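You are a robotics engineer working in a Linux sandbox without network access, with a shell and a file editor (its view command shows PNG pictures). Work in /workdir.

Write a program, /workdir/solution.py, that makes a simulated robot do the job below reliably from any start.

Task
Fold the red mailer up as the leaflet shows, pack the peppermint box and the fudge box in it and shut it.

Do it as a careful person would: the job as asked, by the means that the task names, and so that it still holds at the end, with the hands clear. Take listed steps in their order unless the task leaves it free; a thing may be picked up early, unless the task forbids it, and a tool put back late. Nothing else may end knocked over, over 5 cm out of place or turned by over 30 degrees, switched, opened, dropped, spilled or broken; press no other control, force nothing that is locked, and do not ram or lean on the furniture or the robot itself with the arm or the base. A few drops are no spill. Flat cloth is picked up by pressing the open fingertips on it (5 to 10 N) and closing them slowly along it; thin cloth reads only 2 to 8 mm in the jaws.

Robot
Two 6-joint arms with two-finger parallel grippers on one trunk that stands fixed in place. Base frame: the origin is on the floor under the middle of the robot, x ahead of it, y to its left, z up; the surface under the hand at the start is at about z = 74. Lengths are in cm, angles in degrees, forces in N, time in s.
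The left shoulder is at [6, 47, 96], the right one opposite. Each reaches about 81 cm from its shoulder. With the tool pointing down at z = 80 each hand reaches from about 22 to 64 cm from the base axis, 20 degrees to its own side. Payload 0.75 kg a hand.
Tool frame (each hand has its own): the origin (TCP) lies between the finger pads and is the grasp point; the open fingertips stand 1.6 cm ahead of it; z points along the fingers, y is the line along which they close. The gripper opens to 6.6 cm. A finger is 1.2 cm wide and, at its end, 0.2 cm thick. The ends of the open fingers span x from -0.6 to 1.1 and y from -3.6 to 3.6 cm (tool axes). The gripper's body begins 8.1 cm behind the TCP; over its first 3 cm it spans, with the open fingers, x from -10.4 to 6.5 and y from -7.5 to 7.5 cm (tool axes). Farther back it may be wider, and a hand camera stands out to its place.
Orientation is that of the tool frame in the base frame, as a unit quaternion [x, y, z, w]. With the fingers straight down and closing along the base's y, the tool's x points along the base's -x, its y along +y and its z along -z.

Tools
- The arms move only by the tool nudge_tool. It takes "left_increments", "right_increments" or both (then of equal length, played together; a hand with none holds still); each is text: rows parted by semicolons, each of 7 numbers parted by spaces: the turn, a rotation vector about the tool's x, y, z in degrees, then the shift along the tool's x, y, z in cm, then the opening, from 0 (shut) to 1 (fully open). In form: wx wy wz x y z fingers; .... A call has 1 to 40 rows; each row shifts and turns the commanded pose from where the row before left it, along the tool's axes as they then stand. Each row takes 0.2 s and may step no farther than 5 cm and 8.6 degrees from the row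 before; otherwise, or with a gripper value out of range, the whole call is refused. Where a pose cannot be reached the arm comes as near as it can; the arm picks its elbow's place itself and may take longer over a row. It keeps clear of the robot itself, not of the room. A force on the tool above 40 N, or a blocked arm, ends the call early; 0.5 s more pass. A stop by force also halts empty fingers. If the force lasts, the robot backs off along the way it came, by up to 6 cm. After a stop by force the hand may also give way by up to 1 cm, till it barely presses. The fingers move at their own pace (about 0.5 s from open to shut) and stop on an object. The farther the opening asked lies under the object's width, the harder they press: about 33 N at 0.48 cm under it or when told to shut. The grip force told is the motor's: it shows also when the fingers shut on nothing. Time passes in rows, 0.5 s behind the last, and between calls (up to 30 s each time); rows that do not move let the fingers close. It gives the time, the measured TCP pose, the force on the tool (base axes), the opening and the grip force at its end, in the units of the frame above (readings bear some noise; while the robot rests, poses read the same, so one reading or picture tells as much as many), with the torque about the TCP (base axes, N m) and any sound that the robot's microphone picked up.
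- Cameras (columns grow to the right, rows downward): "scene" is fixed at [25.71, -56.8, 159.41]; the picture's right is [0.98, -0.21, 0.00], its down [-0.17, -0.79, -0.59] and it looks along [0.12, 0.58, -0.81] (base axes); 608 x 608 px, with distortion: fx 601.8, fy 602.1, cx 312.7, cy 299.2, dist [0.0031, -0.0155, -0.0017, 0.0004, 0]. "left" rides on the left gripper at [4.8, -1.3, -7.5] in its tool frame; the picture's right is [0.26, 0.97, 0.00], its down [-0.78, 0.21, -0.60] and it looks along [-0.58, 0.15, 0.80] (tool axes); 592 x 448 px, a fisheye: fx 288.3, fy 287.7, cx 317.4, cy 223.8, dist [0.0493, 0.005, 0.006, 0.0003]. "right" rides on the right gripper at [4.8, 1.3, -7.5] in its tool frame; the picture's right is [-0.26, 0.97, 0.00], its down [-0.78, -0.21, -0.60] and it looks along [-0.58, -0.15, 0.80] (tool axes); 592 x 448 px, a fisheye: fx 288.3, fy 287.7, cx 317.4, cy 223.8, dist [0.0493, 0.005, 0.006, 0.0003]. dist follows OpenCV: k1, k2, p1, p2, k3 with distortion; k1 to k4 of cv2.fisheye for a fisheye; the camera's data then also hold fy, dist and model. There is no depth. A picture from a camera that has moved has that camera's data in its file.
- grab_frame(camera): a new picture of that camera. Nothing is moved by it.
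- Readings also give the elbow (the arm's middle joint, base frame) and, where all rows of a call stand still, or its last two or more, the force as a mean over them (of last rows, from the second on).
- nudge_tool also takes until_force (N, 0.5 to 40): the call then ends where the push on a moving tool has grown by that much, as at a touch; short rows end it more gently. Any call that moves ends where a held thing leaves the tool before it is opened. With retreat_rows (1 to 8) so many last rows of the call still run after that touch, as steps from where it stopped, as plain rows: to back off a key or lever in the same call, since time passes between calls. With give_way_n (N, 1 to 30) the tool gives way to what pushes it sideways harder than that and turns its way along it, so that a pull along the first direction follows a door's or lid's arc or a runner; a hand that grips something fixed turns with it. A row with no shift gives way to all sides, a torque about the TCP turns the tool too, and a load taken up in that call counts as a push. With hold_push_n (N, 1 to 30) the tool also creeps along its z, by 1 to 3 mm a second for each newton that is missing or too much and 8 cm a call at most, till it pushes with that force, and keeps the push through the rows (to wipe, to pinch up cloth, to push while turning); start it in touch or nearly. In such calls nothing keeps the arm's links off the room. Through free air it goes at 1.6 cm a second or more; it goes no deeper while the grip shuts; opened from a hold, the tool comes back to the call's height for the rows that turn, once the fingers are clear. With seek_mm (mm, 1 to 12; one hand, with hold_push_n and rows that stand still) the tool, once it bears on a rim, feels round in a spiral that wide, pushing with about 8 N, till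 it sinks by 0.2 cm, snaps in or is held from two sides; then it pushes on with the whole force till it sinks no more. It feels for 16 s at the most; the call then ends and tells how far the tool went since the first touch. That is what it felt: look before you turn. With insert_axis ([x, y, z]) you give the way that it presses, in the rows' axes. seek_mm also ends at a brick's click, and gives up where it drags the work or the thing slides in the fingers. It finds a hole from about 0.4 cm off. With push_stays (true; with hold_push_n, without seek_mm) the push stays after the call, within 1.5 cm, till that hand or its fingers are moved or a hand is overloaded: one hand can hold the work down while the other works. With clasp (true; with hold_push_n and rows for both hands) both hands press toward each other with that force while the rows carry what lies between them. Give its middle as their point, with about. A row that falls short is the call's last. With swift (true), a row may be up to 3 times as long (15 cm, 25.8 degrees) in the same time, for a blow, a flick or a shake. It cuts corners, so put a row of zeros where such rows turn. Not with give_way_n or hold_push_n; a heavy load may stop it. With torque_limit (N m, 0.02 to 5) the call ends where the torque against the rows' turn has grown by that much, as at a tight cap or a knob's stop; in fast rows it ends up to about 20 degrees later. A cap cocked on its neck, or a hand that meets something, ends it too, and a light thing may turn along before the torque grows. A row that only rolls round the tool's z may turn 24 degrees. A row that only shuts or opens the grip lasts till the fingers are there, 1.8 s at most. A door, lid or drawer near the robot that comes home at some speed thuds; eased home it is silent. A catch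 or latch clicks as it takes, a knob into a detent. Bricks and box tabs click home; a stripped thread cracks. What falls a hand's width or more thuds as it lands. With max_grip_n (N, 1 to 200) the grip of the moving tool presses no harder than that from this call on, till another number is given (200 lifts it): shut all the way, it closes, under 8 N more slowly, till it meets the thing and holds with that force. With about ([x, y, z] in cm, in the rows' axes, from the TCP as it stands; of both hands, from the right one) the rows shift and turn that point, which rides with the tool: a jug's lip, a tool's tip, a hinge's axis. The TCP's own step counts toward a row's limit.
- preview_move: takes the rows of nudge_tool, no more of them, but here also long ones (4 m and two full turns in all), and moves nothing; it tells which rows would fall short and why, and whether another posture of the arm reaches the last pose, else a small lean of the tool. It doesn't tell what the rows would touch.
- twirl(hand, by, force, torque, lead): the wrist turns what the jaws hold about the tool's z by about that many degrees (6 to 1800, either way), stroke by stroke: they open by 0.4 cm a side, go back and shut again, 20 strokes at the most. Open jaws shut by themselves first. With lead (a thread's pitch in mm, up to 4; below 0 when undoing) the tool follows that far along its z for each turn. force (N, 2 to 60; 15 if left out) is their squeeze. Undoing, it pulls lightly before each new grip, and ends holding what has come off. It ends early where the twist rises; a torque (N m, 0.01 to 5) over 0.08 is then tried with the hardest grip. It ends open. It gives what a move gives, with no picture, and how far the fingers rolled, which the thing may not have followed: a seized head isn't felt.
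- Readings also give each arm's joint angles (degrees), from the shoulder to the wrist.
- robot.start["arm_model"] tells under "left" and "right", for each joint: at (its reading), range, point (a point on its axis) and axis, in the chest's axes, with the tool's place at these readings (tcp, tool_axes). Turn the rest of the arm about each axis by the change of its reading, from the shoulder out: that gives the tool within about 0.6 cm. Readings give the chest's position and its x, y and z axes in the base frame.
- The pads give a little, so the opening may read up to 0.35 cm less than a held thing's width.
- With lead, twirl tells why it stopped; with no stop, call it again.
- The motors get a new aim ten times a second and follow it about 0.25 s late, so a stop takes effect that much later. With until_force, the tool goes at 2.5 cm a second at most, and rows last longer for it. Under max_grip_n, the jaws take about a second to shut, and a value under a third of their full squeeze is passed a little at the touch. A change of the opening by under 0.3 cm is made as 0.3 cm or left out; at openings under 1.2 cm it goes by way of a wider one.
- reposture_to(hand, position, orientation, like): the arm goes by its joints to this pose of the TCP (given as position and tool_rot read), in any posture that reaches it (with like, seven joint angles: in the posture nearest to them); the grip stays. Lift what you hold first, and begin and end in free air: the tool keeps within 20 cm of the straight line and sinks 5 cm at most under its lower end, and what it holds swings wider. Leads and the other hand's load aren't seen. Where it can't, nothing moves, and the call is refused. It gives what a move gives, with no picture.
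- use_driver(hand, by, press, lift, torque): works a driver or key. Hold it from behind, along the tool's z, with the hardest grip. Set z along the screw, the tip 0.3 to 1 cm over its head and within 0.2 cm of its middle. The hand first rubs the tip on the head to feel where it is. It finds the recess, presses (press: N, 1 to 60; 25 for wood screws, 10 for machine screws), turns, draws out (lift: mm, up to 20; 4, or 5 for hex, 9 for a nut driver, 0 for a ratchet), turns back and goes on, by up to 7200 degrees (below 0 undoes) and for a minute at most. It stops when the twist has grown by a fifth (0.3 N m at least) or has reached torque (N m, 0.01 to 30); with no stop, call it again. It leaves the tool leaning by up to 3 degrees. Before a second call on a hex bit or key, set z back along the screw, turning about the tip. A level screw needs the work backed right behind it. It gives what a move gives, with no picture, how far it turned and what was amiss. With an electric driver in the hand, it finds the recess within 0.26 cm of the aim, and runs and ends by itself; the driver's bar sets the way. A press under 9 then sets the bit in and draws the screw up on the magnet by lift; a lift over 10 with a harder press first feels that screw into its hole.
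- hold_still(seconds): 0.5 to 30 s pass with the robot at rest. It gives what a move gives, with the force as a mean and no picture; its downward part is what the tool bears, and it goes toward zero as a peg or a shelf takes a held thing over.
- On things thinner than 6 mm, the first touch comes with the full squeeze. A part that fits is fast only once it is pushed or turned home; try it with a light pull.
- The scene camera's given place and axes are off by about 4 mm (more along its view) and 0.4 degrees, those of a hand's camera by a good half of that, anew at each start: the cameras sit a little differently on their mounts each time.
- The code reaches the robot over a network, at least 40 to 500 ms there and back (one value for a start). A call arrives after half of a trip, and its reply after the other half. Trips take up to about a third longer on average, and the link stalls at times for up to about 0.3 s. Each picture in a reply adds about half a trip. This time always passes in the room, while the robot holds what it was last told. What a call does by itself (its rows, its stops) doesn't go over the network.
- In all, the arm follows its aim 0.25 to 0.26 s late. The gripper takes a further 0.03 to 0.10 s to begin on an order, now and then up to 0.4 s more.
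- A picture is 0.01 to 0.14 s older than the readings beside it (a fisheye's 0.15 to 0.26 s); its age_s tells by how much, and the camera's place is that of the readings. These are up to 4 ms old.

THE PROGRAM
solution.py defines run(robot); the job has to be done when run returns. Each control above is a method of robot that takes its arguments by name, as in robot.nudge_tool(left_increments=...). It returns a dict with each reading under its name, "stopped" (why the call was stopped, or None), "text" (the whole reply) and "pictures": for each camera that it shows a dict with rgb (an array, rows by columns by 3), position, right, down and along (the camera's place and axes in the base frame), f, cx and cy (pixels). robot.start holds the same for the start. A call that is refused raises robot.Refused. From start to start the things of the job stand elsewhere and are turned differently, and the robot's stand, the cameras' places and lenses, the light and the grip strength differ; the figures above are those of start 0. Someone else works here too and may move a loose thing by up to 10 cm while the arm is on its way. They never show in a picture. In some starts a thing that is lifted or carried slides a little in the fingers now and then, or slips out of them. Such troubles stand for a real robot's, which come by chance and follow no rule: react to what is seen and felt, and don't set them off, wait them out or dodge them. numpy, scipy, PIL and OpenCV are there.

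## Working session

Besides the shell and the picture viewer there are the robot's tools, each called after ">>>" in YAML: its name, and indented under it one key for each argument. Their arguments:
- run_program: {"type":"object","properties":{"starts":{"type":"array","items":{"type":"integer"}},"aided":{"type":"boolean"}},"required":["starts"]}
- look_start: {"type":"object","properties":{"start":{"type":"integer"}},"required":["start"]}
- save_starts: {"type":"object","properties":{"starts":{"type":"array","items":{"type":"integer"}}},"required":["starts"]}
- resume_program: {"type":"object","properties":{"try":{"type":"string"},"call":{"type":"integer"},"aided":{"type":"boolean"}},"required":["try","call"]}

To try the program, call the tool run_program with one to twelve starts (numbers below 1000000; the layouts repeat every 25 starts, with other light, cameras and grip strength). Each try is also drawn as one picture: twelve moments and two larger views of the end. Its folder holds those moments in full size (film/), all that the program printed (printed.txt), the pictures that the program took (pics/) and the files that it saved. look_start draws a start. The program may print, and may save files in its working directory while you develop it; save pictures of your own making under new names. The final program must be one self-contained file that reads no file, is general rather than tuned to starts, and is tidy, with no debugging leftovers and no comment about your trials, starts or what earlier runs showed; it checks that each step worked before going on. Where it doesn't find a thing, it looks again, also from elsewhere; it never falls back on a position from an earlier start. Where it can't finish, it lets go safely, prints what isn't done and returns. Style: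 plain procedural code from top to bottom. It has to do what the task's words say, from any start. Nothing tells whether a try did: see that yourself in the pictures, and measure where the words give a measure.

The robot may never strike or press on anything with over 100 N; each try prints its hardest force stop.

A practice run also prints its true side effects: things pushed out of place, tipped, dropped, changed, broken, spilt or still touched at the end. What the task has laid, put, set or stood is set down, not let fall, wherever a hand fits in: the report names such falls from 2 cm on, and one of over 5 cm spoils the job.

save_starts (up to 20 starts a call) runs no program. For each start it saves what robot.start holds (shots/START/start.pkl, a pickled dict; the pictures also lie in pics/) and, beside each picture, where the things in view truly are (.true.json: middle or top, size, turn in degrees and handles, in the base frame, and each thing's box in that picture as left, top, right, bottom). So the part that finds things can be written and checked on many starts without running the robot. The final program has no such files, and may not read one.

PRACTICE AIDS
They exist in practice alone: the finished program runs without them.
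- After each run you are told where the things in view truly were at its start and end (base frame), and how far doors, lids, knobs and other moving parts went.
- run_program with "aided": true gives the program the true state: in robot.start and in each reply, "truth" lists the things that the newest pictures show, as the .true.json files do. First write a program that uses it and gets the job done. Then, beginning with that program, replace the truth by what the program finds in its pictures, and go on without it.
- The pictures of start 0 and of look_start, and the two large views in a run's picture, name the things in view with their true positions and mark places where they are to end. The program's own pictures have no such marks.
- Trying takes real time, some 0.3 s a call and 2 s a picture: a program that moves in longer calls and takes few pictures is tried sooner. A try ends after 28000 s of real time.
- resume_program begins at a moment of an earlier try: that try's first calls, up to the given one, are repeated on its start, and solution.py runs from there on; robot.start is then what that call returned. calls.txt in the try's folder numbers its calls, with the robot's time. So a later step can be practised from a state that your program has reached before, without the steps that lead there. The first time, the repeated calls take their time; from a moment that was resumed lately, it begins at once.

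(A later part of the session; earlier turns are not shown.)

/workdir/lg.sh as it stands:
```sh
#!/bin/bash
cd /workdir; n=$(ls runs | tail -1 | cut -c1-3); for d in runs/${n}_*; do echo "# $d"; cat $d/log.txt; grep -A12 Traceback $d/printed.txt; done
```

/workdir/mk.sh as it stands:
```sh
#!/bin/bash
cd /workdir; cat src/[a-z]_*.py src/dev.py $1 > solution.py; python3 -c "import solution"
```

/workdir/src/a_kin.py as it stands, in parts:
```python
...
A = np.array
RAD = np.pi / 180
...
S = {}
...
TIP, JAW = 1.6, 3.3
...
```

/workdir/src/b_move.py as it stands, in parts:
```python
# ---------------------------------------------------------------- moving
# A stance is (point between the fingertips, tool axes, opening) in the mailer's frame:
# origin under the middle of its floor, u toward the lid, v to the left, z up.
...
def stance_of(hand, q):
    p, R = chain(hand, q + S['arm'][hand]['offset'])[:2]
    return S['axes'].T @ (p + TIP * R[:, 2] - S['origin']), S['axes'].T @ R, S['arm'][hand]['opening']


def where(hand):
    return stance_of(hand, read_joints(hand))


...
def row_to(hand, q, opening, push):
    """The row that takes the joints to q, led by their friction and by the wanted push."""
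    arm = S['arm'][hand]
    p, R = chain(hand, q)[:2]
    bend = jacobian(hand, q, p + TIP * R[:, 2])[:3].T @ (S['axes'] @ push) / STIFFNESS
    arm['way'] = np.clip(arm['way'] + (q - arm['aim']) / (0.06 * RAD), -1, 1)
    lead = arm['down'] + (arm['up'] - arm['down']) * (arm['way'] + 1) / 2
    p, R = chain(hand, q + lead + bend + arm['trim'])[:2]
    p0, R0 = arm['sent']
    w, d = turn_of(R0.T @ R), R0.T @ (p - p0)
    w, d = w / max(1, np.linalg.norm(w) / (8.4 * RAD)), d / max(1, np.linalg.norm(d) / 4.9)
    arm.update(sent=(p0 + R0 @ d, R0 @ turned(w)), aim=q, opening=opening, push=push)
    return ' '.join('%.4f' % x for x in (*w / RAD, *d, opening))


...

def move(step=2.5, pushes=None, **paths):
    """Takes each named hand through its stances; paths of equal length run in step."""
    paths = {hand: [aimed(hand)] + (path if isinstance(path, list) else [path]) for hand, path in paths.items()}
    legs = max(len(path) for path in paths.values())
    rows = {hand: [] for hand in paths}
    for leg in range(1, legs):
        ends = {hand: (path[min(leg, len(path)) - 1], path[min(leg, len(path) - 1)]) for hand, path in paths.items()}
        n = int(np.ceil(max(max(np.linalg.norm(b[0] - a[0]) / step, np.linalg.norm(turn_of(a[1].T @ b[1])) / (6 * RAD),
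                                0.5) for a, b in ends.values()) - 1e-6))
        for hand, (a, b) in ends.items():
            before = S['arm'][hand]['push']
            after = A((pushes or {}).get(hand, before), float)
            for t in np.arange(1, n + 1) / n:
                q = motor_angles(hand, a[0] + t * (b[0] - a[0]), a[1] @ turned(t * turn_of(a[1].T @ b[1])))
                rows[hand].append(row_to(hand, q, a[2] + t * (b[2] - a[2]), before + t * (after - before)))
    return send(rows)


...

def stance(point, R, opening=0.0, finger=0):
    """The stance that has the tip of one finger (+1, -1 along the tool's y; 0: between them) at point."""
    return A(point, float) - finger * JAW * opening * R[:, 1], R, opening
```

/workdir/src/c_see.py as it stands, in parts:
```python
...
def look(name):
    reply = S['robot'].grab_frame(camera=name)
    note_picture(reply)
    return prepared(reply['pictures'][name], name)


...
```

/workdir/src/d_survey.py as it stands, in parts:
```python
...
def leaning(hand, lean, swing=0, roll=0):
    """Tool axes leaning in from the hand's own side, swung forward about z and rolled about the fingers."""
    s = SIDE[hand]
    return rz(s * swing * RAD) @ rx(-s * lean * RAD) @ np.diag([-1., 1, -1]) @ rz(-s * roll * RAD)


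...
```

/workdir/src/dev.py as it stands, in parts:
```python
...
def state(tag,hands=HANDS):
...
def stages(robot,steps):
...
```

```bash
cd /workdir && cat src/c_see.py; cat exp.py
```

```text
# ---------------------------------------------------------------- seeing
CARD = 0.3
HALF_OUTLINE = A([(-11.97, 1.1), (-11.97, 9.7), (-11.76, 9.81), (-11.57, 12.45), (-10.17, 14.87), (-6.3, 14.87),
                  (-5.95, 14.4), (-5.95, 9.85), (-5.85, 9.85), (-5.81, 16.35), (-5.4, 16.35), (-5.12, 23.07),
                  (5.12, 23.07), (5.4, 16.35), (5.81, 16.35), (5.85, 9.85), (5.95, 9.85), (5.95, 14.4), (6.3, 14.87),
                  (10.17, 14.87), (11.57, 12.45), (11.76, 9.81), (11.95, 9.7), (12.1, 8.8), (12.34, 9.82),
                  (12.95, 11.0), (13.94, 12.2), (16.82, 14.25), (20.44, 14.23), (22.32, 8.96), (23.0, 8.9),
                  (23.0, 8.36), (26.75, 8.35), (27.56, 7.99), (28.48, 7.18), (28.8, 6.37)])
OUTLINE = np.vstack([HALF_OUTLINE, (HALF_OUTLINE * [1, -1])[::-1]])


def pixels(cam, q):
    """Picture places of points given in the camera's axes."""
    d = cam['dist']
    if cam['model'] == 'fisheye':
        r = np.hypot(q[..., 0], q[..., 1]) + 1e-9
        a = np.arctan2(r, q[..., 2])
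        k = a * (1 + a ** 2 * (d[0] + a ** 2 * (d[1] + a ** 2 * (d[2] + a ** 2 * d[3])))) / r
        x, y = q[..., 0] * k, q[..., 1] * k
    else:
        x, y = q[..., 0] / q[..., 2], q[..., 1] / q[..., 2]
        r2 = np.minimum(x * x + y * y, 2)
        k = 1 + d[0] * r2 + d[1] * r2 ** 2 + d[4] * r2 ** 3
        x, y = x * k + 2 * d[2] * x * y + d[3] * (r2 + 2 * x * x), y * k + d[2] * (r2 + 2 * y * y) + 2 * d[3] * x * y
    return np.stack([cam['f'] * x + cam['cx'], cam['fy'] * y + cam['cy']], -1)


def camera_pose(view):
    """Where the camera truly was, in the base frame, by the calibration so far."""
    p = A(view['position'], float)
    R = Rot.from_matrix(np.stack([view['right'], view['down'], view['along']], 1)).as_matrix()
    if view['name'] == 'scene':
        shift = S.get('scene_shift', np.zeros(6))
        return p + shift[:3], turned(shift[3:]) @ R
    arm = S['arm'][view['name']]
    p0, R0 = chain(view['name'], view['q'])[:2]
    p1, R1 = chain(view['name'], view['q'] + arm['offset'])[:2]
    p, R = p1 + R1 @ R0.T @ (p - p0), R1 @ R0.T @ R
    return p + R @ arm['mount'][:3], R @ turned(arm['mount'][3:])


def camera_at_mailer(view):
    p, R = camera_pose(view)
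    return S['axes'].T @ (p - S['origin']), S['axes'].T @ R


def prepared(picture, name):
    view = dict(picture, name=name, q=None if name == 'scene' else read_joints(name))
    rgb = view['rgb'].astype(np.float32)
    view['red'] = cv2.GaussianBlur((rgb[..., 0] - np.maximum(rgb[..., 1], 0.9 * rgb[..., 2])) / (rgb[..., 0] + 25),
                                   (0, 0), 0.7)
    grey, card = rgb.mean(2), view['red'] > 0.35
    view['light'] = (grey > 0.75 * (np.median(grey[card]) if card.any() else 70)).astype(np.float32)
    return view


def look(name):
    reply = S['robot'].grab_frame(camera=name)
    note_picture(reply)
    return prepared(reply['pictures'][name], name)


def sample(image, uv):
    return map_coordinates(image, [uv[..., 1], uv[..., 0]], order=1, mode='constant', cval=np.nan)


def place_mailer(x, y, angle):
    S['origin'], S['axes'] = A([x, y, S['origin'][2]]), rz(angle)


def mailer_place():
    return A([*S['origin'][:2], np.arctan2(S['axes'][1, 0], S['axes'][0, 0])])


def find_blank(views):
    """Slides the blank's outline over a plan of what is red; returns how well it fits."""
    cell = 0.5
    X, Y = np.meshgrid(np.arange(-10, 90, cell), np.arange(-60, 60, cell), indexing='ij')
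    table = np.stack([X, Y, np.full(X.shape, S['origin'][2] + CARD)], -1)
    votes = np.zeros(X.shape, np.float32)
    for view in views:
        p, R = camera_pose(view)
        q = (table - p) @ R
        uv = pixels(view, q)
        red, light = sample(view['red'], uv), sample(view['light'], uv)
        votes += (q[..., 2] > 1) * np.where(red > 0.38, 1.0, np.where((red < 0.25) & (light > 0.5), -1.0, 0.0))
    votes = np.clip(votes, -1, 1)
    best = (-np.inf,)
    for angle in np.arange(-180, 180, 3) * RAD:
        shape = np.zeros((133, 133), np.float32)
        cv2.fillPoly(shape, [np.round((OUTLINE @ rz(angle)[:2, :2].T)[:, ::-1] / cell + 66).astype(np.int32)], 1)
        shape = 2 * shape - cv2.dilate(shape, np.ones((9, 9)))
        score = cv2.matchTemplate(votes, shape, cv2.TM_CCORR) / np.abs(shape).sum()
        i, j = np.unravel_index(score.argmax(), score.shape)
        best = max(best, (score[i, j], X[i + 66, 0], Y[0, j + 66], angle))
    place_mailer(*best[1:])
    return best[0]


def outline_points():
    """Points along the blank's free edges and their outward normals."""
    points, normals = [], []
    for a, b in zip(OUTLINE, np.roll(OUTLINE, -1, 0)):
        length, t = np.linalg.norm(b - a), unit(b - a)
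        for s in np.linspace(0.35, length - 0.35, int(length / 0.5)) if length > 1 else ():
            p, n = a + s * t, A([-t[1], t[0]])
            free = cv2.pointPolygonTest(OUTLINE.astype(np.float32), tuple(p + 0.6 * n), False) < 0
            if free and not (p[0] < -11 and abs(p[1]) < 1.3):
                points.append([*p, CARD])
                normals.append([*n, 0])
    return A(points), A(normals)


def red_edges(view, p, R, points, normals, reach):
    """For each point, where red ends along its normal in the picture: places, normals, found or not."""
    uv = pixels(view, (points - p) @ R)
    along = pixels(view, (points + 0.05 * np.cross(normals, [0, 0, 1.]) - p) @ R) - uv
    out = pixels(view, (points + 0.05 * normals - p) @ R) - uv
    n = along[:, ::-1] * [1, -1] / np.linalg.norm(along, axis=1)[:, None]
    n *= np.sign((n * out).sum(1))[:, None]
    s = np.arange(-reach - 3, reach + 3.01, 0.5)
    lines = uv[:, None] + s[None, :, None] * n[:, None]
    red, light = sample(view['red'], lines), np.nan_to_num(sample(view['light'], lines))
    drop = np.nan_to_num(red[:, :-8] - red[:, 8:]) * (light[:, 8:] > 0.5) * (np.nan_to_num(red[:, :-8]) > 0.3)
    i, j = np.arange(len(uv)), np.argmax(drop * (1 - 0.3 * np.abs(s[4:-4]) / (reach + 3)), 1)
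    near = red[i[:, None], np.clip(j[:, None] + np.arange(-1, 10), 0, len(s) - 1)]
    share = np.clip((near - near[:, -1:]) / (near[:, :1] - near[:, -1:] + 1e-9), 0, 1)
    offset = s[j + 4] - 2.75 + 0.5 * share.sum(1)
    return uv + np.nan_to_num(offset)[:, None] * n, n, (drop[i, j] > 0.2) & np.isfinite(offset)


def robust_fit(misses, x, spread, scale, rounds=4):
    """Gauss-Newton on misses(x), blind to misses far over scale, with x held near 0 by its spread."""
    prior = np.diag(1 / A(spread) ** 2)
    for _ in range(rounds):
        r = misses(x)
        J = np.stack([(misses(x + 1e-5 * e) - r) / 1e-5 for e in np.eye(len(x))], 1)
        w = 1 / (1 + (r / scale) ** 2) / scale ** 2
        x = x - np.linalg.solve(J.T @ (J * w[:, None]) + prior, J.T @ (w * r) + prior @ x)
    return x


def match_outline(view, keep=None):
    """Fits the camera's pose to the flat blank's edges; stores the pose and the matches in the view."""
    p, R = camera_at_mailer(view)
    points, normals = outline_points()
    if keep is not None:
        points, normals = points[keep(points)], normals[keep(points)]
    x = np.zeros(6)
    for reach in (36, 30, 20, 12, 8, 5, 3, 3):
        uv, n, found = red_edges(view, p + x[:3], turned(x[3:]) @ R, points, normals, reach)

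        def misses(x):
            return ((pixels(view, (points[found] - p - x[:3]) @ turned(x[3:]) @ R) - uv[found]) * n[found]).sum(1)
        if found.sum() < 30:
            return False
        x = robust_fit(misses, x, [1.5, 1.5, 1, 0.06, 0.06, 0.06], reach / 4)
    close = np.abs(misses(x)) < 0.8
    view['matches'] = points[found][close], uv[found][close], n[found][close]
    view['fitted'] = p + x[:3], turned(x[3:]) @ R
    return close.sum() >= 70 and close.mean() > 0.7


def outline_misses(view):
    points, uv, n = view['matches']
    p, R = camera_at_mailer(view)
    return ((pixels(view, (points - p) @ R) - uv) * n).sum(1)


def calibrate(groups):
    """Fits joint offsets, camera mounts and the blank's place in each group of views."""
    places = A([place for place, views in groups])

    def misses(x):
        for i, hand in enumerate(HANDS):
            S['arm'][hand].update(offset=x[12 * i:12 * i + 6], mount=x[12 * i + 6:12 * i + 12])
        S['scene_shift'] = x[24:30]
        result = []
        for place, (_, views) in zip(places + x[30:].reshape(-1, 3), groups):
            place_mailer(*place)
            result += [outline_misses(view) for view in views]
        return np.concatenate(result)
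    arm = [0.7 * RAD] * 3 + [2 * RAD] * 3 + [0.2] * 3 + [0.2 * RAD] * 3
    spread = arm + arm + [0.6] * 3 + [0.4 * RAD] * 3 + [5, 5, 0.2] * len(groups)
    x = np.zeros(len(spread))
    for scale in (20, 5, 1.5):
        x = robust_fit(misses, x, A(spread) / 4, scale, rounds=2)
    return np.median(np.abs(misses(x)))


def test():
    RL=leaning('left',20); RR=leaning('right',40,-10)
    L=lambda v,z: stance([0,v,z],RL,0.5,1)
    move(left=L(23.6,1.5),right=stance([0,2,1.8],RR)); look('scene')
    move(left=L(23.6,0.6),right=stance([0,2,1.0],RR),step=0.3); state('over')
    move(left=L(23.6,0.0),right=stance([0,2,0.4],RR),step=0.1); state('down')
    move(right=where('right'),pushes={'right':[0,0,-10]},step=0.05); state('hold')
    move(left=L(23.0,0.08),pushes={'left':[0,-3,0]},step=0.15); state('press')
    move(left=L(22.9,0.08),pushes={'left':[0,-8,0]},step=0.03); state('press')
    for aa in ((5,10,15,20,25),(30,35,40,45),(50,55,60)):
        a=aa[-1]
        move(left=[L(16.0+6.8*np.cos(a*RAD),6.8*np.sin(a*RAD)) for a in aa],step=0.7); state(f'arc{a}')
    look('left');look('scene')
    move(left=L(23,7),pushes={'left':[0,0,0]},step=0.5); state('rel')
    move(left=[L(25,1),L(20,1)],step=1); state('under')
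    for v,z in ((17,2),(14,3),(12,4),(10,4),(12,4),(14,4),(17,3),(20,2)):
        move(left=L(v,z),step=1); state(f'v{v}',['left'])
        if v==10: look('scene')
    for i in range(2):
        S['reading'].update(S['robot'].hold_still(seconds=10)); state('wait',[])
def run(robot): stages(robot,[survey,test])
```

```bash
cd /workdir && ./lg.sh | tail -40; ls pics start0/pics; cat shots/0/pics/*scene*.true.json | python3 -c "
import json,sys
d=json.load(sys.stdin)
for t in (d if isinstance(d,list) else d.get('things',d)): print(t)
"
```

```text
# runs/012_start7
over M(0.1,-0.1,0.1,y-0,t0) |l -0.2,22.0,1.2 e-0.2,-0.1,0.0 f6 |r 0.1,2.1,0.9 e0.1,0.1,-0.1 f16 
down M(0.1,-0.0,0.1,y-0,t0) |l -0.2,22.0,0.7 e-0.2,-0.1,0.2 f14 |r 0.2,2.2,0.5 e0.2,0.2,0.1 f17 
hold M(0.2,-0.1,0.1,y-0,t0) |l -0.2,22.0,0.7 e-0.2,-0.1,0.2 f15 |r 0.3,2.2,0.5 e0.1,0.0,-0.0 f22 
press M(0.2,-0.1,0.1,y-0,t0) |l -0.0,21.6,0.7 e-0.0,0.1,0.1 f23 |r 0.3,2.2,0.5 e0.1,0.0,-0.0 f22 
press M(0.2,-0.2,0.1,y-0,t0) |l -0.0,21.4,0.8 e-0.0,0.1,0.1 f25 |r 0.3,2.2,0.5 e0.1,-0.0,-0.0 f22 
arc25 M(0.2,-0.2,0.1,y-0,t0) li=13 lt=11 |l -0.0,20.8,3.4 e-0.0,0.2,-0.0 f18 |r 0.3,2.1,0.5 e0.1,-0.0,-0.0 f20 
arc45 M(0.2,-0.2,0.1,y-0,t0) li=48 lt=12 |l 0.0,18.5,6.2 e0.0,-0.7,0.8 f10 |r 0.3,2.1,0.5 e0.1,-0.0,-0.0 f20 
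arc60 M(0.3,-0.2,0.1,y-0,t0) li=21 lt=-1 |l -0.1,17.0,7.3 e-0.1,-0.8,0.9 f14 |r 0.3,2.1,0.5 e0.1,-0.0,-0.0 f19 
rel M(0.3,-0.2,0.1,y-0,t0) li=21 lt=-1 |l -0.1,21.3,7.7 e-0.1,-0.2,0.1 f15 |r 0.4,2.2,0.5 e0.1,-0.0,-0.0 f18 
under M(0.3,-0.2,0.1,y-0,t0) li=33 lo=3 lt=5 |l 0.0,18.4,1.6 e0.0,-0.0,-0.0 f15 |r 0.4,2.2,0.5 e0.1,-0.0,-0.0 f18 
v17 M(0.3,-0.2,0.1,y-0,t0) li=51 lo=6 lt=12 |l 0.1,15.8,2.4 e0.1,0.4,-0.2 f20 
v14 M(0.4,-0.7,0.1,y-0,t0) li=18 lo=3 lt=97 |l 0.2,13.6,2.8 e0.2,1.2,-0.8 f26 
v12 M(0.6,-1.8,0.1,y1,t0) li=8 lo=10 lt=110 |l 0.4,11.7,3.8 e0.4,1.2,-0.8 f29 
stop stopped in row 2 (right hand): the force on the tool passed its limit at 40 N (the readings are from after the stop); the commanded pose is now the measured one
v10 M(0.7,-2.4,0.1,y1,t0) li=38 lt=97 |l 0.5,10.9,3.1 e0.0,0.0,0.0 f16 
v12 M(0.7,-2.4,0.1,y1,t0) li=35 lo=4 lt=85 |l 0.1,10.7,4.9 e0.1,0.3,0.3 f17 
v14 M(0.7,-2.4,0.1,y1,t0) li=30 lt=67 |l 0.1,12.6,5.0 e0.1,0.2,0.4 f17 
v17 M(0.7,-2.4,0.1,y1,t0) li=26 lt=60 |l 0.2,15.5,4.1 e0.2,0.0,0.5 f17 
v20 M(0.7,-2.4,0.1,y1,t0) li=15 lt=37 |l 0.1,18.4,3.1 e0.1,-0.0,0.6 f17 
wait M(0.7,-2.4,0.1,y1,t0) li=15 lt=37 
wait M(0.8,-2.3,0.1,y1,t0) li=15 lt=38 
== test done, call 49, t=86 M(0.8,-2.3,0.1,y1,t0) li=15 lt=38 |l 0.1,18.6,3.4 e0.1,0.1,0.8 f7 |r 0.8,1.8,0.6 e0.0,0.0,0.0 f0 
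pics:
all_scene.png
leaf.png
rect.png
t.png

start0/pics:
000_left.json
000_left.png
000_right.json
000_right.png
000_scene.json
000_scene.png
{'name': 'red mailer', 'centre': [31.7, -3.4, 74.1], 'size': [19.6, 11.3, 0.3], 'yaw': -98.0, 'tilt': 0, 'foot_top_z': [74.0, 74.3], 'box': [251, 293, 324, 397]}
{'name': 'peppermint box', 'centre': [57.1, 24.1, 74.8], 'size': [13.5, 4.8, 1.7], 'yaw': 10.0, 'tilt': 0, 'foot_top_z': [74.0, 75.7], 'box': [354, 181, 424, 222]}
{'name': 'red mailer inside', 'top': [32.1, -3.4, 74.3], 'size': [15.2, 8.6], 'yaw': -98.0}
{'name': 'fudge box', 'centre': [39.4, -33.9, 74.9], 'size': [10.5, 5.2, 1.8], 'yaw': 30.0, 'tilt': 0, 'foot_top_z': [74.0, 75.8], 'box': [339, 472, 420, 554]}
{'name': 'red mailer right outer wall', 'centre': [29.8, -16.2, 74.1], 'moves': 'turns', 'axis': [-0.99, 0.14, 0.0], 'pivot': [30.3, -13.1, 74.1], 'now': -0.0, 'shut_open': [90.0, 0.0], 'box': [251, 392, 328, 435]}
{'name': 'red mailer right wall top', 'centre': [29.3, -19.7, 74.1], 'moves': 'turns', 'axis': [-0.99, 0.14, 0.0], 'pivot': [29.4, -19.3, 74.1], 'now': 0.0, 'shut_open': [90.0, 0.0], 'box': [254, 430, 325, 438]}
{'name': 'red mailer right back ear', 'centre': [38.5, -16.5, 74.1], 'handles': [[37.9, -18.4, 74.1]], 'moves': 'turns', 'axis': [-0.99, 0.14, 0.0], 'pivot': [39.1, -14.0, 74.1], 'now': 0.0, 'shut_open': [90.0, 0.0], 'box': [325, 388, 363, 421]}
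{'name': 'red mailer right inner wall', 'centre': [28.8, -23.1, 74.1], 'handles': [[28.5, -25.4, 74.1]], 'moves': 'turns', 'axis': [-0.99, 0.14, 0.0], 'pivot': [29.3, -20.0, 74.1], 'now': 0.0, 'shut_open': [90.0, 0.0], 'box': [254, 433, 326, 480]}
{'name': 'red mailer right front ear', 'centre': [21.4, -14.0, 74.1], 'handles': [[21.5, -16.0, 74.1]], 'moves': 'turns', 'axis': [-0.99, 0.14, 0.0], 'pivot': [21.5, -11.5, 74.1], 'now': -0.0, 'shut_open': [90.0, 0.0], 'box': [213, 394, 249, 428]}
{'name': 'red mailer back wall', 'centre': [40.4, -4.6, 74.1], 'moves': 'turns', 'axis': [-0.14, -0.99, 0.0], 'pivot': [37.3, -4.2, 74.1], 'now': -0.0, 'shut_open': [90.0, 0.0], 'box': [316, 292, 364, 391]}
{'name': 'red mailer left front ear', 'centre': [24.8, 9.7, 74.1], 'handles': [[25.5, 11.6, 74.1]], 'moves': 'turns', 'axis': [0.99, -0.14, 0.0], 'pivot': [24.2, 7.3, 74.1], 'now': -0.0, 'shut_open': [90.0, 0.0], 'box': [216, 274, 249, 299]}
{'name': 'red mailer left outer wall', 'centre': [33.5, 9.5, 74.1], 'moves': 'turns', 'axis': [0.99, -0.14, 0.0], 'pivot': [33.1, 6.4, 74.1], 'now': -0.0, 'shut_open': [90.0, 0.0], 'box': [250, 265, 310, 296]}
{'name': 'red mailer front wall', 'centre': [23.0, -2.1, 74.1], 'moves': 'turns', 'axis': [0.14, 0.99, 0.0], 'pivot': [26.1, -2.6, 74.1], 'now': 0.0, 'shut_open': [90.0, 0.0], 'box': [211, 297, 252, 398]}
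{'name': 'red mailer right lid wing', 'centre': [47.4, -16.8, 74.1], 'handles': [[48.2, -19.2, 74.1]], 'moves': 'turns', 'axis': [-0.99, 0.14, 0.0], 'pivot': [47.5, -14.5, 74.1], 'now': 0.0, 'shut_open': [90.0, 0.0], 'box': [364, 380, 427, 413]}
{'name': 'red mailer left wall top', 'centre': [34.0, 12.9, 74.1], 'moves': 'turns', 'axis': [0.99, -0.14, 0.0], 'pivot': [34.0, 12.6, 74.1], 'now': 0.0, 'shut_open': [90.0, 0.0], 'box': [253, 262, 310, 267]}
{'name': 'red mailer left inner wall', 'centre': [34.5, 16.3, 74.1], 'handles': [[34.8, 18.6, 74.1]], 'moves': 'turns', 'axis': [0.99, -0.14, 0.0], 'pivot': [34.1, 13.3, 74.1], 'now': 0.0, 'shut_open': [90.0, 0.0], 'box': [253, 237, 309, 265]}
```

View /workdir/start0/pics/000_scene.png

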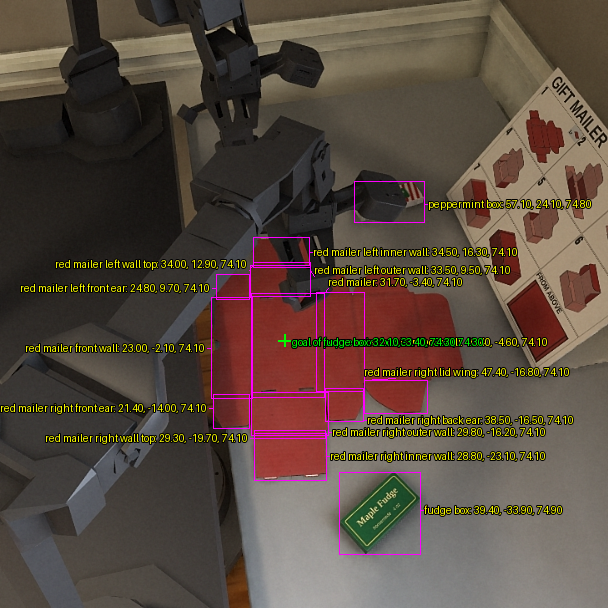

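View /workdir/pics/leaf.png

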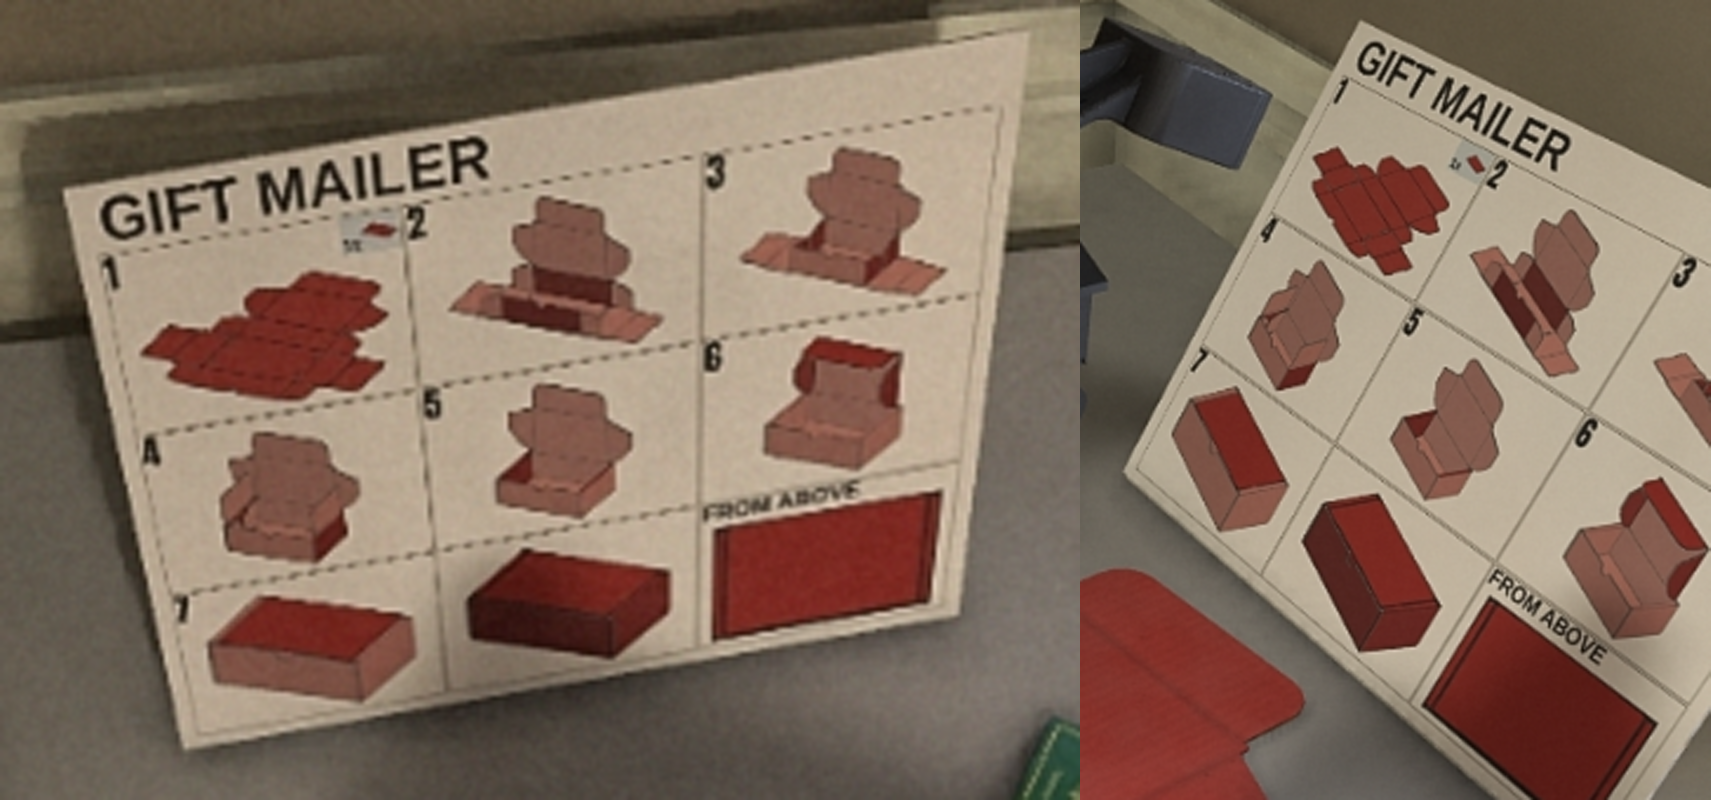

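```bash
cd /workdir && cat runs/012_start7/printed.txt | head -30; cat runs/012_start7/calls.txt | tail -8 | cut -c1-250; ls runs/012_start7 runs/012_start7/pics runs/012_start7/film; nproc; python3 -c "import matplotlib; print(matplotlib.__version__)"
```

```text
42 57.8 s grab_frame
43 59.1 s nudge_tool
44 60.2 s nudge_tool
45 61.8 s nudge_tool
46 63.3 s nudge_tool
47 74.1 s hold_still
48 84.8 s hold_still
49 86.0 s hold_still
runs/012_start7:
calls.txt
ck_86.0.pkl
film
film.png
log.txt
pics
printed.txt
solution.py

runs/012_start7/film:
00_25s.png
01_31s.png
02_31s.png
03_37s.png
04_42s.png
05_45s.png
06_56s.png
07_58s.png
08_63s.png
09_74s.png
10_85s.png
11_86s.png

runs/012_start7/pics:
031_scene.json
031_scene.png
042_left.json
042_left.png
043_scene.json
043_scene.png
052_scene.json
052_scene.png
2Traceback (most recent call last):
  File "<string>", line 1, in <module>
    import matplotlib; print(matplotlib.__version__)
    ^^^^^^^^^^^^^^^^^
ModuleNotFoundError: No module named 'matplotlib'
```

```bash
cd /workdir && python3 - <<'E'
import re
s=open('src/b_move.py').read()
s=s.replace("""# A stance is (point between the fingertips, tool axes, opening) in the mailer's frame:""","""# A stance is (point between the fingertips, tool axes, opening, push) in the mailer's frame:""")
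s=s.replace("""    return S['axes'].T @ (p + TIP * R[:, 2] - S['origin']), S['axes'].T @ R, S['arm'][hand]['opening']""","""    arm = S['arm'][hand]
    return S['axes'].T @ (p + TIP * R[:, 2] - S['origin']), S['axes'].T @ R, arm['opening'], arm['push']""")
s=s.replace("def move(step=2.5, pushes=None, **paths):","def move(step=2.5, **paths):")
s=s.replace("""            before = S['arm'][hand]['push']
            after = A((pushes or {}).get(hand, before), float)
""","")
s=s.replace("before + t * (after - before)))","a[3] + t * (b[3] - a[3])))")
s=s.replace("def stance(point, R, opening=0.0, finger=0):","def stance(point, R, opening=0.0, finger=0, push=(0, 0, 0)):")
s=s.replace("* R[:, 1], R, opening\n","* R[:, 1], R, opening, A(push, float)\n")
s+='''def pressing(hand, push):
    """The stance that stays where the hand is and pushes."""
    return (*where(hand)[:3], A(push, float))


'''
open('src/b_move.py','w').write(s)
E
cat > exp.py <<'E'
def test():
    RL=leaning('left',20); RR=leaning('right',40,-10)
    u=-8.2
    L=lambda v,z,p=(0,0,0): stance([u,v,z],RL,0.5,1,p)
    move(left=L(15.5,1.5),right=stance([u,-1,1.8],RR)); look('scene')
    move(left=L(15.5,0.6),right=stance([u,-1,1.0],RR),step=0.3); state('over')
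    move(left=L(15.5,0.0),right=stance([u,-1,0.4],RR),step=0.1); state('down')
    move(right=pressing('right',[0,0,-10]),step=0.05); state('hold')
    move(left=L(14.9,0.1,[0,-3,0]),step=0.15); state('press')
    move(left=L(14.8,0.1,[0,-8,0]),step=0.03); state('press')
    arc=lambda a: L(9.49+5.33*np.cos(a*RAD),0.1+5.33*np.sin(a*RAD),[0,-8*np.cos(a*RAD),-8*np.sin(a*RAD)*0.8])
    move(left=[arc(a) for a in range(5,61,5)],step=0.7); state('arc60')
    move(left=L(16,6),step=0.7); state('rel')
    R0=leaning('left',10)
    P=lambda v,z: stance([u,v,z],R0)
    move(left=[P(17,5),P(17,0.8)],step=1.5); state('under')
    for v,z in ((13,1.2),(11.0,2.5),(9.8,3),(8.7,3),(7.7,2.7)):
        move(left=P(v,z),step=0.7); state(f'v{v}',['left'])
        move(left=P(v+4.0,z),step=1); state(f'   back',['left'])
    for i in range(2):
        S['reading'].update(S['robot'].hold_still(seconds=10)); state('wait',[])
def run(robot): stages(robot,[survey,test])
E
./mk.sh exp.py
```

```text
(no output)
```

>>> resume_program:
  try: "008_start7"
  call: 23
  aided: true

```text
start 7: the program ran to its end; ended at 89 s after 23 calls; force stops 1, the hardest at 40 N; side effects: post box front is still touched; picture: runs/013_start7/film.png
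truly, at the start (base frame, cm): red mailer middle [35.3, -4.2, 74.1], turned -81.0 degrees; peppermint box middle [45.3, 26.8, 74.8], turned -57.0 degrees; red mailer inside top [35.7, -4.2, 74.3], turned -81.0 degrees; fudge box middle [53.4, -30.3, 74.9], turned 10.0 degrees; red mailer right wall top middle [38.0, -20.5, 74.1], turned to 0.0 degrees (shut 90.0, open 0.0); red mailer right inner wall middle [38.6, -23.9, 74.1], turned to 0.0 degrees (shut 90.0, open 0.0); red mailer right outer wall middle [37.4, -17.1, 74.1], turned to -0.0 degrees (shut 90.0, open 0.0); red mailer right front ear middle [28.7, -17.5, 74.1], turned to -0.0 degrees (shut 90.0, open 0.0); red mailer right back ear middle [45.8, -14.7, 74.1], turned to 0.0 degrees (shut 90.0, open 0.0); red mailer left front ear middle [24.8, 6.2, 74.1], turned to -0.0 degrees (shut 90.0, open 0.0); red mailer left wall top middle [32.6, 12.0, 74.1], turned to 0.0 degrees (shut 90.0, open 0.0); red mailer left outer wall middle [33.2, 8.6, 74.1], turned to -0.0 degrees (shut 90.0, open 0.0); red mailer left inner wall middle [32.0, 15.4, 74.1], turned to 0.0 degrees (shut 90.0, open 0.0); red mailer front wall middle [26.6, -5.7, 74.1], turned to 0.0 degrees (shut 90.0, open 0.0); red mailer left back ear middle [41.9, 9.0, 74.1], turned to 0.0 degrees (shut 90.0, open 0.0); red mailer back wall middle [44.0, -2.8, 74.1], turned to -0.0 degrees (shut 90.0, open 0.0)
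truly, at the end (base frame, cm): red mailer middle [36.1, -5.0, 74.2], turned -79.0 degrees; peppermint box middle [45.3, 26.8, 74.8], turned -57.0 degrees; red mailer inside top [36.5, -4.9, 74.3], turned -79.0 degrees; fudge box middle [53.4, -30.3, 74.9], turned 10.0 degrees; red mailer front wall middle [27.5, -6.6, 74.1], turned to 0.0 degrees (shut 90.0, open 0.0); red mailer left front ear middle [25.4, 5.0, 75.0], turned to 18.7 degrees (shut 90.0, open 0.0); red mailer left outer wall middle [33.7, 7.8, 74.2], turned to 0.5 degrees (shut 90.0, open 0.0); red mailer left wall top middle [33.0, 11.2, 74.2], turned to -0.1 degrees (shut 90.0, open 0.0); red mailer right front ear middle [29.8, -18.4, 74.2], turned to 0.3 degrees (shut 90.0, open 0.0); red mailer left inner wall middle [32.4, 14.6, 74.2], turned to -0.1 degrees (shut 90.0, open 0.0); red mailer right outer wall middle [38.5, -17.8, 74.2], turned to 0.1 degrees (shut 90.0, open 0.0); red mailer back wall middle [44.8, -3.4, 74.2], turned to -0.0 degrees (shut 90.0, open 0.0); red mailer left back ear middle [42.4, 8.4, 74.2], turned to 0.0 degrees (shut 90.0, open 0.0); red mailer right wall top middle [39.1, -21.2, 74.2], turned to -0.1 degrees (shut 90.0, open 0.0); red mailer right back ear middle [46.8, -15.2, 74.2], turned to 0.0 degrees (shut 90.0, open 0.0); red mailer right inner wall middle [39.8, -24.6, 74.2], turned to -0.0 degrees (shut 90.0, open 0.0)
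truly, parts that move: red mailer right wall top turns from 90 (shut) to 0 (open) degrees: 0 at the start, -0.1 to 0 on the way, -0.1 at the end; red mailer right inner wall turns from 90 (shut) to 0 (open) degrees: 0 at the start, 0 to 0 on the way, -0 at the end; red mailer right outer wall turns from 90 (shut) to 0 (open) degrees: -0 at the start, -0 to 0.1 on the way, 0.1 at the end; red mailer right front ear turns from 90 (shut) to 0 (open) degrees: -0 at the start, -0 to 0.3 on the way, 0.3 at the end; red mailer right back ear turns from 90 (shut) to 0 (open) degrees: 0 at the start, 0 to 0 on the way, 0 at the end; red mailer left front ear turns from 90 (shut) to 0 (open) degrees: -0 at the start, -0.1 to 24.9 on the way, 18.7 at the end; red mailer left wall top turns from 90 (shut) to 0 (open) degrees: 0 at the start, -0.1 to 0 on the way, -0.1 at the end; red mailer left outer wall turns from 90 (shut) to 0 (open) degrees: -0 at the start, -0 to 0.7 on the way, 0.5 at the end
```

```bash
cd /workdir && ./lg.sh
```

```text
# runs/013_start7
over M(0.1,-0.1,0.1,y-0,t0) |l -8.3,14.0,1.2 e-0.1,0.0,0.0 f6 |r -8.0,-0.9,0.9 e0.2,0.1,-0.1 f13 
down M(0.1,-0.1,0.1,y-0,t0) |l -8.3,14.1,0.7 e-0.1,0.2,0.1 f16 |r -7.9,-0.8,0.5 e0.3,0.2,0.1 f17 
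hold M(0.2,-0.1,0.2,y-0,t0) |l -8.3,14.1,0.7 e-0.1,0.1,0.1 f15 |r -7.8,-0.7,0.4 e0.1,0.1,-0.0 f23 
press M(0.2,-0.1,0.1,y-0,t0) |l -8.1,13.4,0.7 e0.1,0.0,0.1 f21 |r -7.7,-0.7,0.4 e0.1,0.1,-0.0 f22 
press M(0.2,-0.1,0.1,y-0,t0) |l -8.1,13.3,0.7 e0.1,0.1,0.1 f27 |r -7.7,-0.7,0.4 e0.1,0.1,-0.0 f24 
arc60 M(0.2,-0.1,0.2,y-0,t0) lfe=25 |l -8.3,10.6,5.0 e-0.1,0.0,-0.3 f16 |r -7.7,-0.7,0.5 e0.2,0.1,-0.0 f21 
rel M(0.2,-0.1,0.2,y-0,t0) lfe=25 |l -8.2,14.4,6.6 e0.0,-0.1,0.0 f15 |r -7.7,-0.7,0.4 e0.2,0.2,-0.0 f20 
under M(0.2,-0.1,0.2,y-0,t0) lfe=25 |l -8.3,16.9,0.9 e-0.1,-0.1,0.1 f7 |r -7.7,-0.6,0.4 e0.2,0.2,-0.0 f20 
stop stopped in row 6 (left hand): the force on the tool passed its limit at 40 N (the readings are from after the stop); the commanded pose is now the measured one
v13 M(0.7,-0.9,0.2,y1,t0) lfe=18 |l -7.9,14.9,0.4 e0.0,0.0,0.0 f7 
   back M(0.7,-0.9,0.2,y1,t0) lfe=18 |l -8.2,17.1,1.2 e0.0,0.1,0.0 f16 
v11.0 M(0.8,-1.1,0.2,y2,t0) lfe=19 |l -8.2,11.1,2.6 e0.0,0.1,0.1 f15 
   back M(0.8,-1.1,0.2,y2,t0) lfe=19 |l -8.2,15.1,2.5 e-0.0,0.1,-0.0 f15 
v9.8 M(0.8,-1.1,0.2,y2,t0) lfe=19 |l -8.2,9.9,3.0 e-0.0,0.1,0.0 f15 
   back M(0.8,-1.1,0.2,y2,t0) lfe=19 |l -8.2,14.0,2.9 e-0.0,0.2,-0.1 f16 
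v8.7 M(0.8,-1.1,0.2,y2,t0) lfe=19 |l -8.2,8.9,3.0 e-0.0,0.2,-0.0 f15 
   back M(0.8,-1.1,0.2,y2,t0) lfe=19 |l -8.3,12.8,2.9 e-0.1,0.1,-0.1 f16 
v7.7 M(0.8,-1.1,0.2,y2,t0) lfe=19 |l -8.2,7.9,2.6 e0.0,0.2,-0.1 f17 
   back M(0.8,-1.1,0.2,y2,t0) lfe=19 |l -8.2,11.9,2.5 e-0.0,0.2,-0.2 f17 
wait M(0.8,-1.1,0.2,y2,t0) lfe=19 
wait M(0.8,-1.1,0.2,y2,t0) lfe=19 
== test done, call 46, t=89 M(0.8,-1.1,0.2,y2,t0) lfe=19 |l -8.2,12.0,2.8 e0.0,0.3,0.1 f9 |r -7.4,-0.8,0.5 e-0.0,0.1,0.0 f0 
```

```bash
cd /workdir && cat > exp.py <<'E'
def test():
    RL=leaning('left',45); RR=leaning('right',40,-10)
    u=-8.2
    L=lambda v,z,p=(0,0,0): stance([u,v,z],RL,0.6,1,p)
    move(left=L(15.5,1.5),right=stance([u,-1,1.8],RR)); look('scene')
    move(left=L(15.5,0.6),right=stance([u,-1,1.0],RR),step=0.3); state('over')
    move(left=L(15.5,0.15),right=stance([u,-1,0.4],RR),step=0.1); state('down')
    move(right=pressing('right',[0,0,-10]),step=0.05); state('hold')
    move(left=L(14.9,0.2,[0,-3,0]),step=0.15); state('press')
    move(left=L(14.85,0.2,[0,-8,0]),step=0.03); state('press')
    arc=lambda a: L(9.49+5.33*np.cos(a*RAD),0.15+5.33*np.sin(a*RAD),[0,-8*np.cos(a*RAD),-8*np.sin(a*RAD)])
    for a in (20,40,50,60):
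        move(left=[arc(b) for b in range(a-(15 if a<45 else 5),a+1,5)],step=0.7); state(f'arc{a}',['left'])
    move(left=L(17,4),step=0.7); state('rel',['left'])
    P=lambda a,r: stance([u,9.49+r*np.cos(a*RAD)+0.25*np.sin(a*RAD),0.15+r*np.sin(a*RAD)-0.25*np.cos(a*RAD)],RL)
    move(left=[P(20,8),P(8,7),P(8,5)],step=1.5); state('under',['left'])
    last=8
    for a in (45,60,75,90,105,120,135,150,165):
        move(left=[P(b,np.interp(b,[8,60,90],[5,4.6,4.2])) for b in range(last,a,10)]+[P(a,np.interp(a,[8,60,90],[5,4.6,4.2]))],step=1); state(f'a{a}',['left'])
        last=max(8,a-70)
        move(left=[P(b,np.interp(b,[8,60,90],[5,4.6,4.2])) for b in range(a,last-1,-10)],step=1); state(f'   back',[])
    for i in range(2):
        S['reading'].update(S['robot'].hold_still(seconds=10)); state('wait',[])
def run(robot): stages(robot,[survey,test])
E
./mk.sh exp.py
```

```text
(no output)
```

>>> resume_program:
  try: "008_start7"
  call: 23
  aided: true

```text
start 7: the program ran to its end; ended at 116 s after 34 calls; force stops 0; side effects: post box front is still touched; picture: runs/014_start7/film.png
truly, at the start (base frame, cm): red mailer middle [35.3, -4.2, 74.1], turned -81.0 degrees; peppermint box middle [45.3, 26.8, 74.8], turned -57.0 degrees; red mailer inside top [35.7, -4.2, 74.3], turned -81.0 degrees; fudge box middle [53.4, -30.3, 74.9], turned 10.0 degrees; red mailer right wall top middle [38.0, -20.5, 74.1], turned to 0.0 degrees (shut 90.0, open 0.0); red mailer right inner wall middle [38.6, -23.9, 74.1], turned to 0.0 degrees (shut 90.0, open 0.0); red mailer right outer wall middle [37.4, -17.1, 74.1], turned to -0.0 degrees (shut 90.0, open 0.0); red mailer right front ear middle [28.7, -17.5, 74.1], turned to -0.0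 degrees (shut 90.0, open 0.0); red mailer right back ear middle [45.8, -14.7, 74.1], turned to 0.0 degrees (shut 90.0, open 0.0); red mailer left front ear middle [24.8, 6.2, 74.1], turned to -0.0 degrees (shut 90.0, open 0.0); red mailer left wall top middle [32.6, 12.0, 74.1], turned to 0.0 degrees (shut 90.0, open 0.0); red mailer left outer wall middle [33.2, 8.6, 74.1], turned to -0.0 degrees (shut 90.0, open 0.0); red mailer left inner wall middle [32.0, 15.4, 74.1], turned to 0.0 degrees (shut 90.0, open 0.0); red mailer front wall middle [26.6, -5.7, 74.1], turned to 0.0 degrees (shut 90.0, open 0.0); red mailer left back ear middle [41.9, 9.0, 74.1], turned to 0.0 degrees (shut 90.0, open 0.0); red mailer back wall middle [44.0, -2.8, 74.1], turned to -0.0 degrees (shut 90.0, open 0.0)
truly, at the end (base frame, cm): red mailer middle [35.6, -4.0, 74.2], turned -81.0 degrees; peppermint box middle [45.3, 26.8, 74.8], turned -57.0 degrees; red mailer inside top [35.9, -3.9, 74.3], turned -81.0 degrees; fudge box middle [53.4, -30.3, 74.9], turned 10.0 degrees; red mailer front wall middle [26.9, -5.4, 74.1], turned to 0.0 degrees (shut 90.0, open 0.0); red mailer left front ear middle [25.1, 6.4, 74.2], turned to 0.4 degrees (shut 90.0, open 0.0); red mailer left outer wall middle [33.4, 8.8, 74.2], turned to 0.0 degrees (shut 90.0, open 0.0); red mailer right front ear middle [28.9, -17.2, 74.2], turned to 0.0 degrees (shut 90.0, open 0.0); red mailer left wall top middle [32.9, 12.3, 74.2], turned to -0.0 degrees (shut 90.0, open 0.0); red mailer right outer wall middle [37.7, -16.8, 74.2], turned to 0.0 degrees (shut 90.0, open 0.0); red mailer left inner wall middle [32.3, 15.7, 74.2], turned to -0.0 degrees (shut 90.0, open 0.0); red mailer back wall middle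 [44.3, -2.6, 74.2], turned to -0.0 degrees (shut 90.0, open 0.0); red mailer right wall top middle [38.2, -20.3, 74.2], turned to -0.0 degrees (shut 90.0, open 0.0); red mailer left back ear middle [42.2, 9.2, 74.2], turned to 0.0 degrees (shut 90.0, open 0.0); red mailer right back ear middle [46.0, -14.4, 74.2], turned to 0.0 degrees (shut 90.0, open 0.0); red mailer right inner wall middle [38.8, -23.6, 74.2], turned to -0.0 degrees (shut 90.0, open 0.0)
truly, parts that move: red mailer right wall top turns from 90 (shut) to 0 (open) degrees: 0 at the start, 0 to 0 on the way, -0 at the end; red mailer right inner wall turns from 90 (shut) to 0 (open) degrees: 0 at the start, 0 to 0 on the way, -0 at the end; red mailer right outer wall turns from 90 (shut) to 0 (open) degrees: -0 at the start, -0 to -0 on the way, 0 at the end; red mailer right front ear turns from 90 (shut) to 0 (open) degrees: -0 at the start, -0 to -0 on the way, 0 at the end; red mailer right back ear turns from 90 (shut) to 0 (open) degrees: 0 at the start, 0 to 0 on the way, 0 at the end; red mailer left front ear turns from 90 (shut) to 0 (open) degrees: -0 at the start, -0 to 0.5 on the way, 0.4 at the end; red mailer left wall top turns from 90 (shut) to 0 (open) degrees: 0 at the start, 0 to 0 on the way, -0 at the end; red mailer left outer wall turns from 90 (shut) to 0 (open) degrees: -0 at the start, -0 to -0 on the way, 0 at the end
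```

```bash
cd /workdir && ./lg.sh
```

```text
# runs/014_start7
over M(0.1,-0.1,0.1,y-0,t0) |l -8.2,13.9,2.2 e0.0,-0.2,0.2 f12 |r -8.0,-0.9,0.9 e0.2,0.1,-0.1 f13 
down M(0.1,-0.1,0.1,y-0,t0) |l -8.2,13.9,1.8 e0.0,-0.2,0.2 f12 |r -7.8,-0.8,0.5 e0.4,0.2,0.1 f12 
hold M(0.2,-0.1,0.1,y-0,t0) |l -8.2,13.8,1.8 e-0.0,-0.3,0.2 f10 |r -7.7,-0.7,0.4 e0.1,0.1,-0.1 f19 
press M(0.2,-0.1,0.1,y-0,t0) |l -8.1,13.6,1.6 e0.1,0.1,-0.0 f26 |r -7.7,-0.7,0.4 e0.2,0.1,-0.1 f19 
press M(0.2,-0.1,0.2,y-0,t0) |l -8.1,13.5,1.6 e0.1,0.1,0.0 f25 |r -7.6,-0.7,0.4 e0.2,0.1,-0.0 f21 
arc20 M(0.3,-0.1,0.2,y-0,t0) |l -8.3,12.6,3.8 e-0.1,-0.5,0.4 f7 
arc40 M(0.3,-0.1,0.2,y-0,t0) |l -8.4,11.9,5.0 e-0.2,-0.2,0.1 f9 
arc50 M(0.3,-0.1,0.2,y-0,t0) |l -8.4,11.5,5.4 e-0.2,0.0,-0.2 f10 
arc60 M(0.3,-0.1,0.2,y-0,t0) |l -8.4,10.9,5.8 e-0.2,0.2,-0.4 f10 
rel M(0.3,-0.1,0.2,y-0,t0) |l -8.0,15.5,5.7 e0.2,-0.1,0.3 f15 
stop ['left hand out of reach, approached as far as the arm can']
under M(0.3,-0.1,0.2,y-0,t0) |l -8.1,16.6,2.0 e0.0,0.0,0.0 f12 
a45 M(0.3,-0.1,0.2,y-0,t0) |l -8.3,12.8,3.0 e-0.1,-0.2,-0.3 f12 
   back M(0.3,-0.1,0.2,y-0,t0) 
a60 M(0.3,-0.1,0.2,y-0,t0) |l -8.2,11.8,3.7 e0.0,-0.2,-0.3 f10 
   back M(0.3,-0.1,0.2,y-0,t0) 
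a75 M(0.3,-0.1,0.2,y-0,t0) |l -8.2,10.7,4.0 e0.0,-0.2,-0.4 f13 
   back M(0.3,-0.1,0.2,y-0,t0) 
a90 M(0.3,-0.1,0.2,y-0,t0) |l -8.2,9.5,4.0 e-0.0,-0.2,-0.4 f13 
   back M(0.3,-0.1,0.2,y-0,t0) 
a105 M(0.3,0.0,0.2,y-0,t0) |l -8.2,8.5,4.0 e-0.0,-0.2,-0.3 f13 
   back M(0.3,0.0,0.2,y-0,t0) 
a120 M(0.3,0.0,0.2,y-0,t0) |l -8.3,7.5,3.5 e-0.1,-0.2,-0.4 f13 
   back M(0.3,0.0,0.2,y-0,t0) 
a135 M(0.3,0.0,0.2,y-0,t0) |l -8.2,6.4,2.9 e0.0,-0.3,-0.4 f12 
   back M(0.3,0.0,0.2,y-0,t0) 
a150 M(0.3,0.0,0.2,y-0,t0) |l -8.2,5.7,2.2 e-0.0,-0.3,-0.3 f14 
   back M(0.3,0.0,0.2,y-0,t0) 
a165 M(0.3,0.0,0.2,y-0,t0) |l -8.2,5.2,1.1 e-0.0,-0.3,-0.4 f14 
   back M(0.3,0.0,0.2,y-0,t0) 
wait M(0.3,0.0,0.2,y-0,t0) 
wait M(0.4,0.0,0.2,y-0,t0) 
== test done, call 57, t=116 M(0.4,0.0,0.2,y-0,t0) |l -8.2,9.3,4.3 e0.0,-0.1,-0.1 f6 |r -7.5,-0.6,0.5 e0.1,0.1,0.0 f15 
```

```bash
cd /workdir && python3 - <<'E'
s=open('exp.py').read()
s=s.replace("RL=leaning('left',45)","RL=leaning('left',15)").replace("L(15.5,0.15)","L(15.5,-0.05)").replace("L(14.9,0.2,[0,-3,0])","L(14.9,0.05,[0,-3,-1])").replace("L(14.85,0.2,[0,-8,0])","L(14.85,0.05,[0,-8,0])")
s=s.replace("0.15+5.33*np.sin","0.05+5.33*np.sin")
s=s.replace("    P=lambda","    RL=leaning('left',42)\n    P=lambda")
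s=s.replace("for a in (20,40,50,60):","for a in (20,40,50):")
open('exp.py','w').write(s)
E
./mk.sh exp.py
```

```text
(no output)
```

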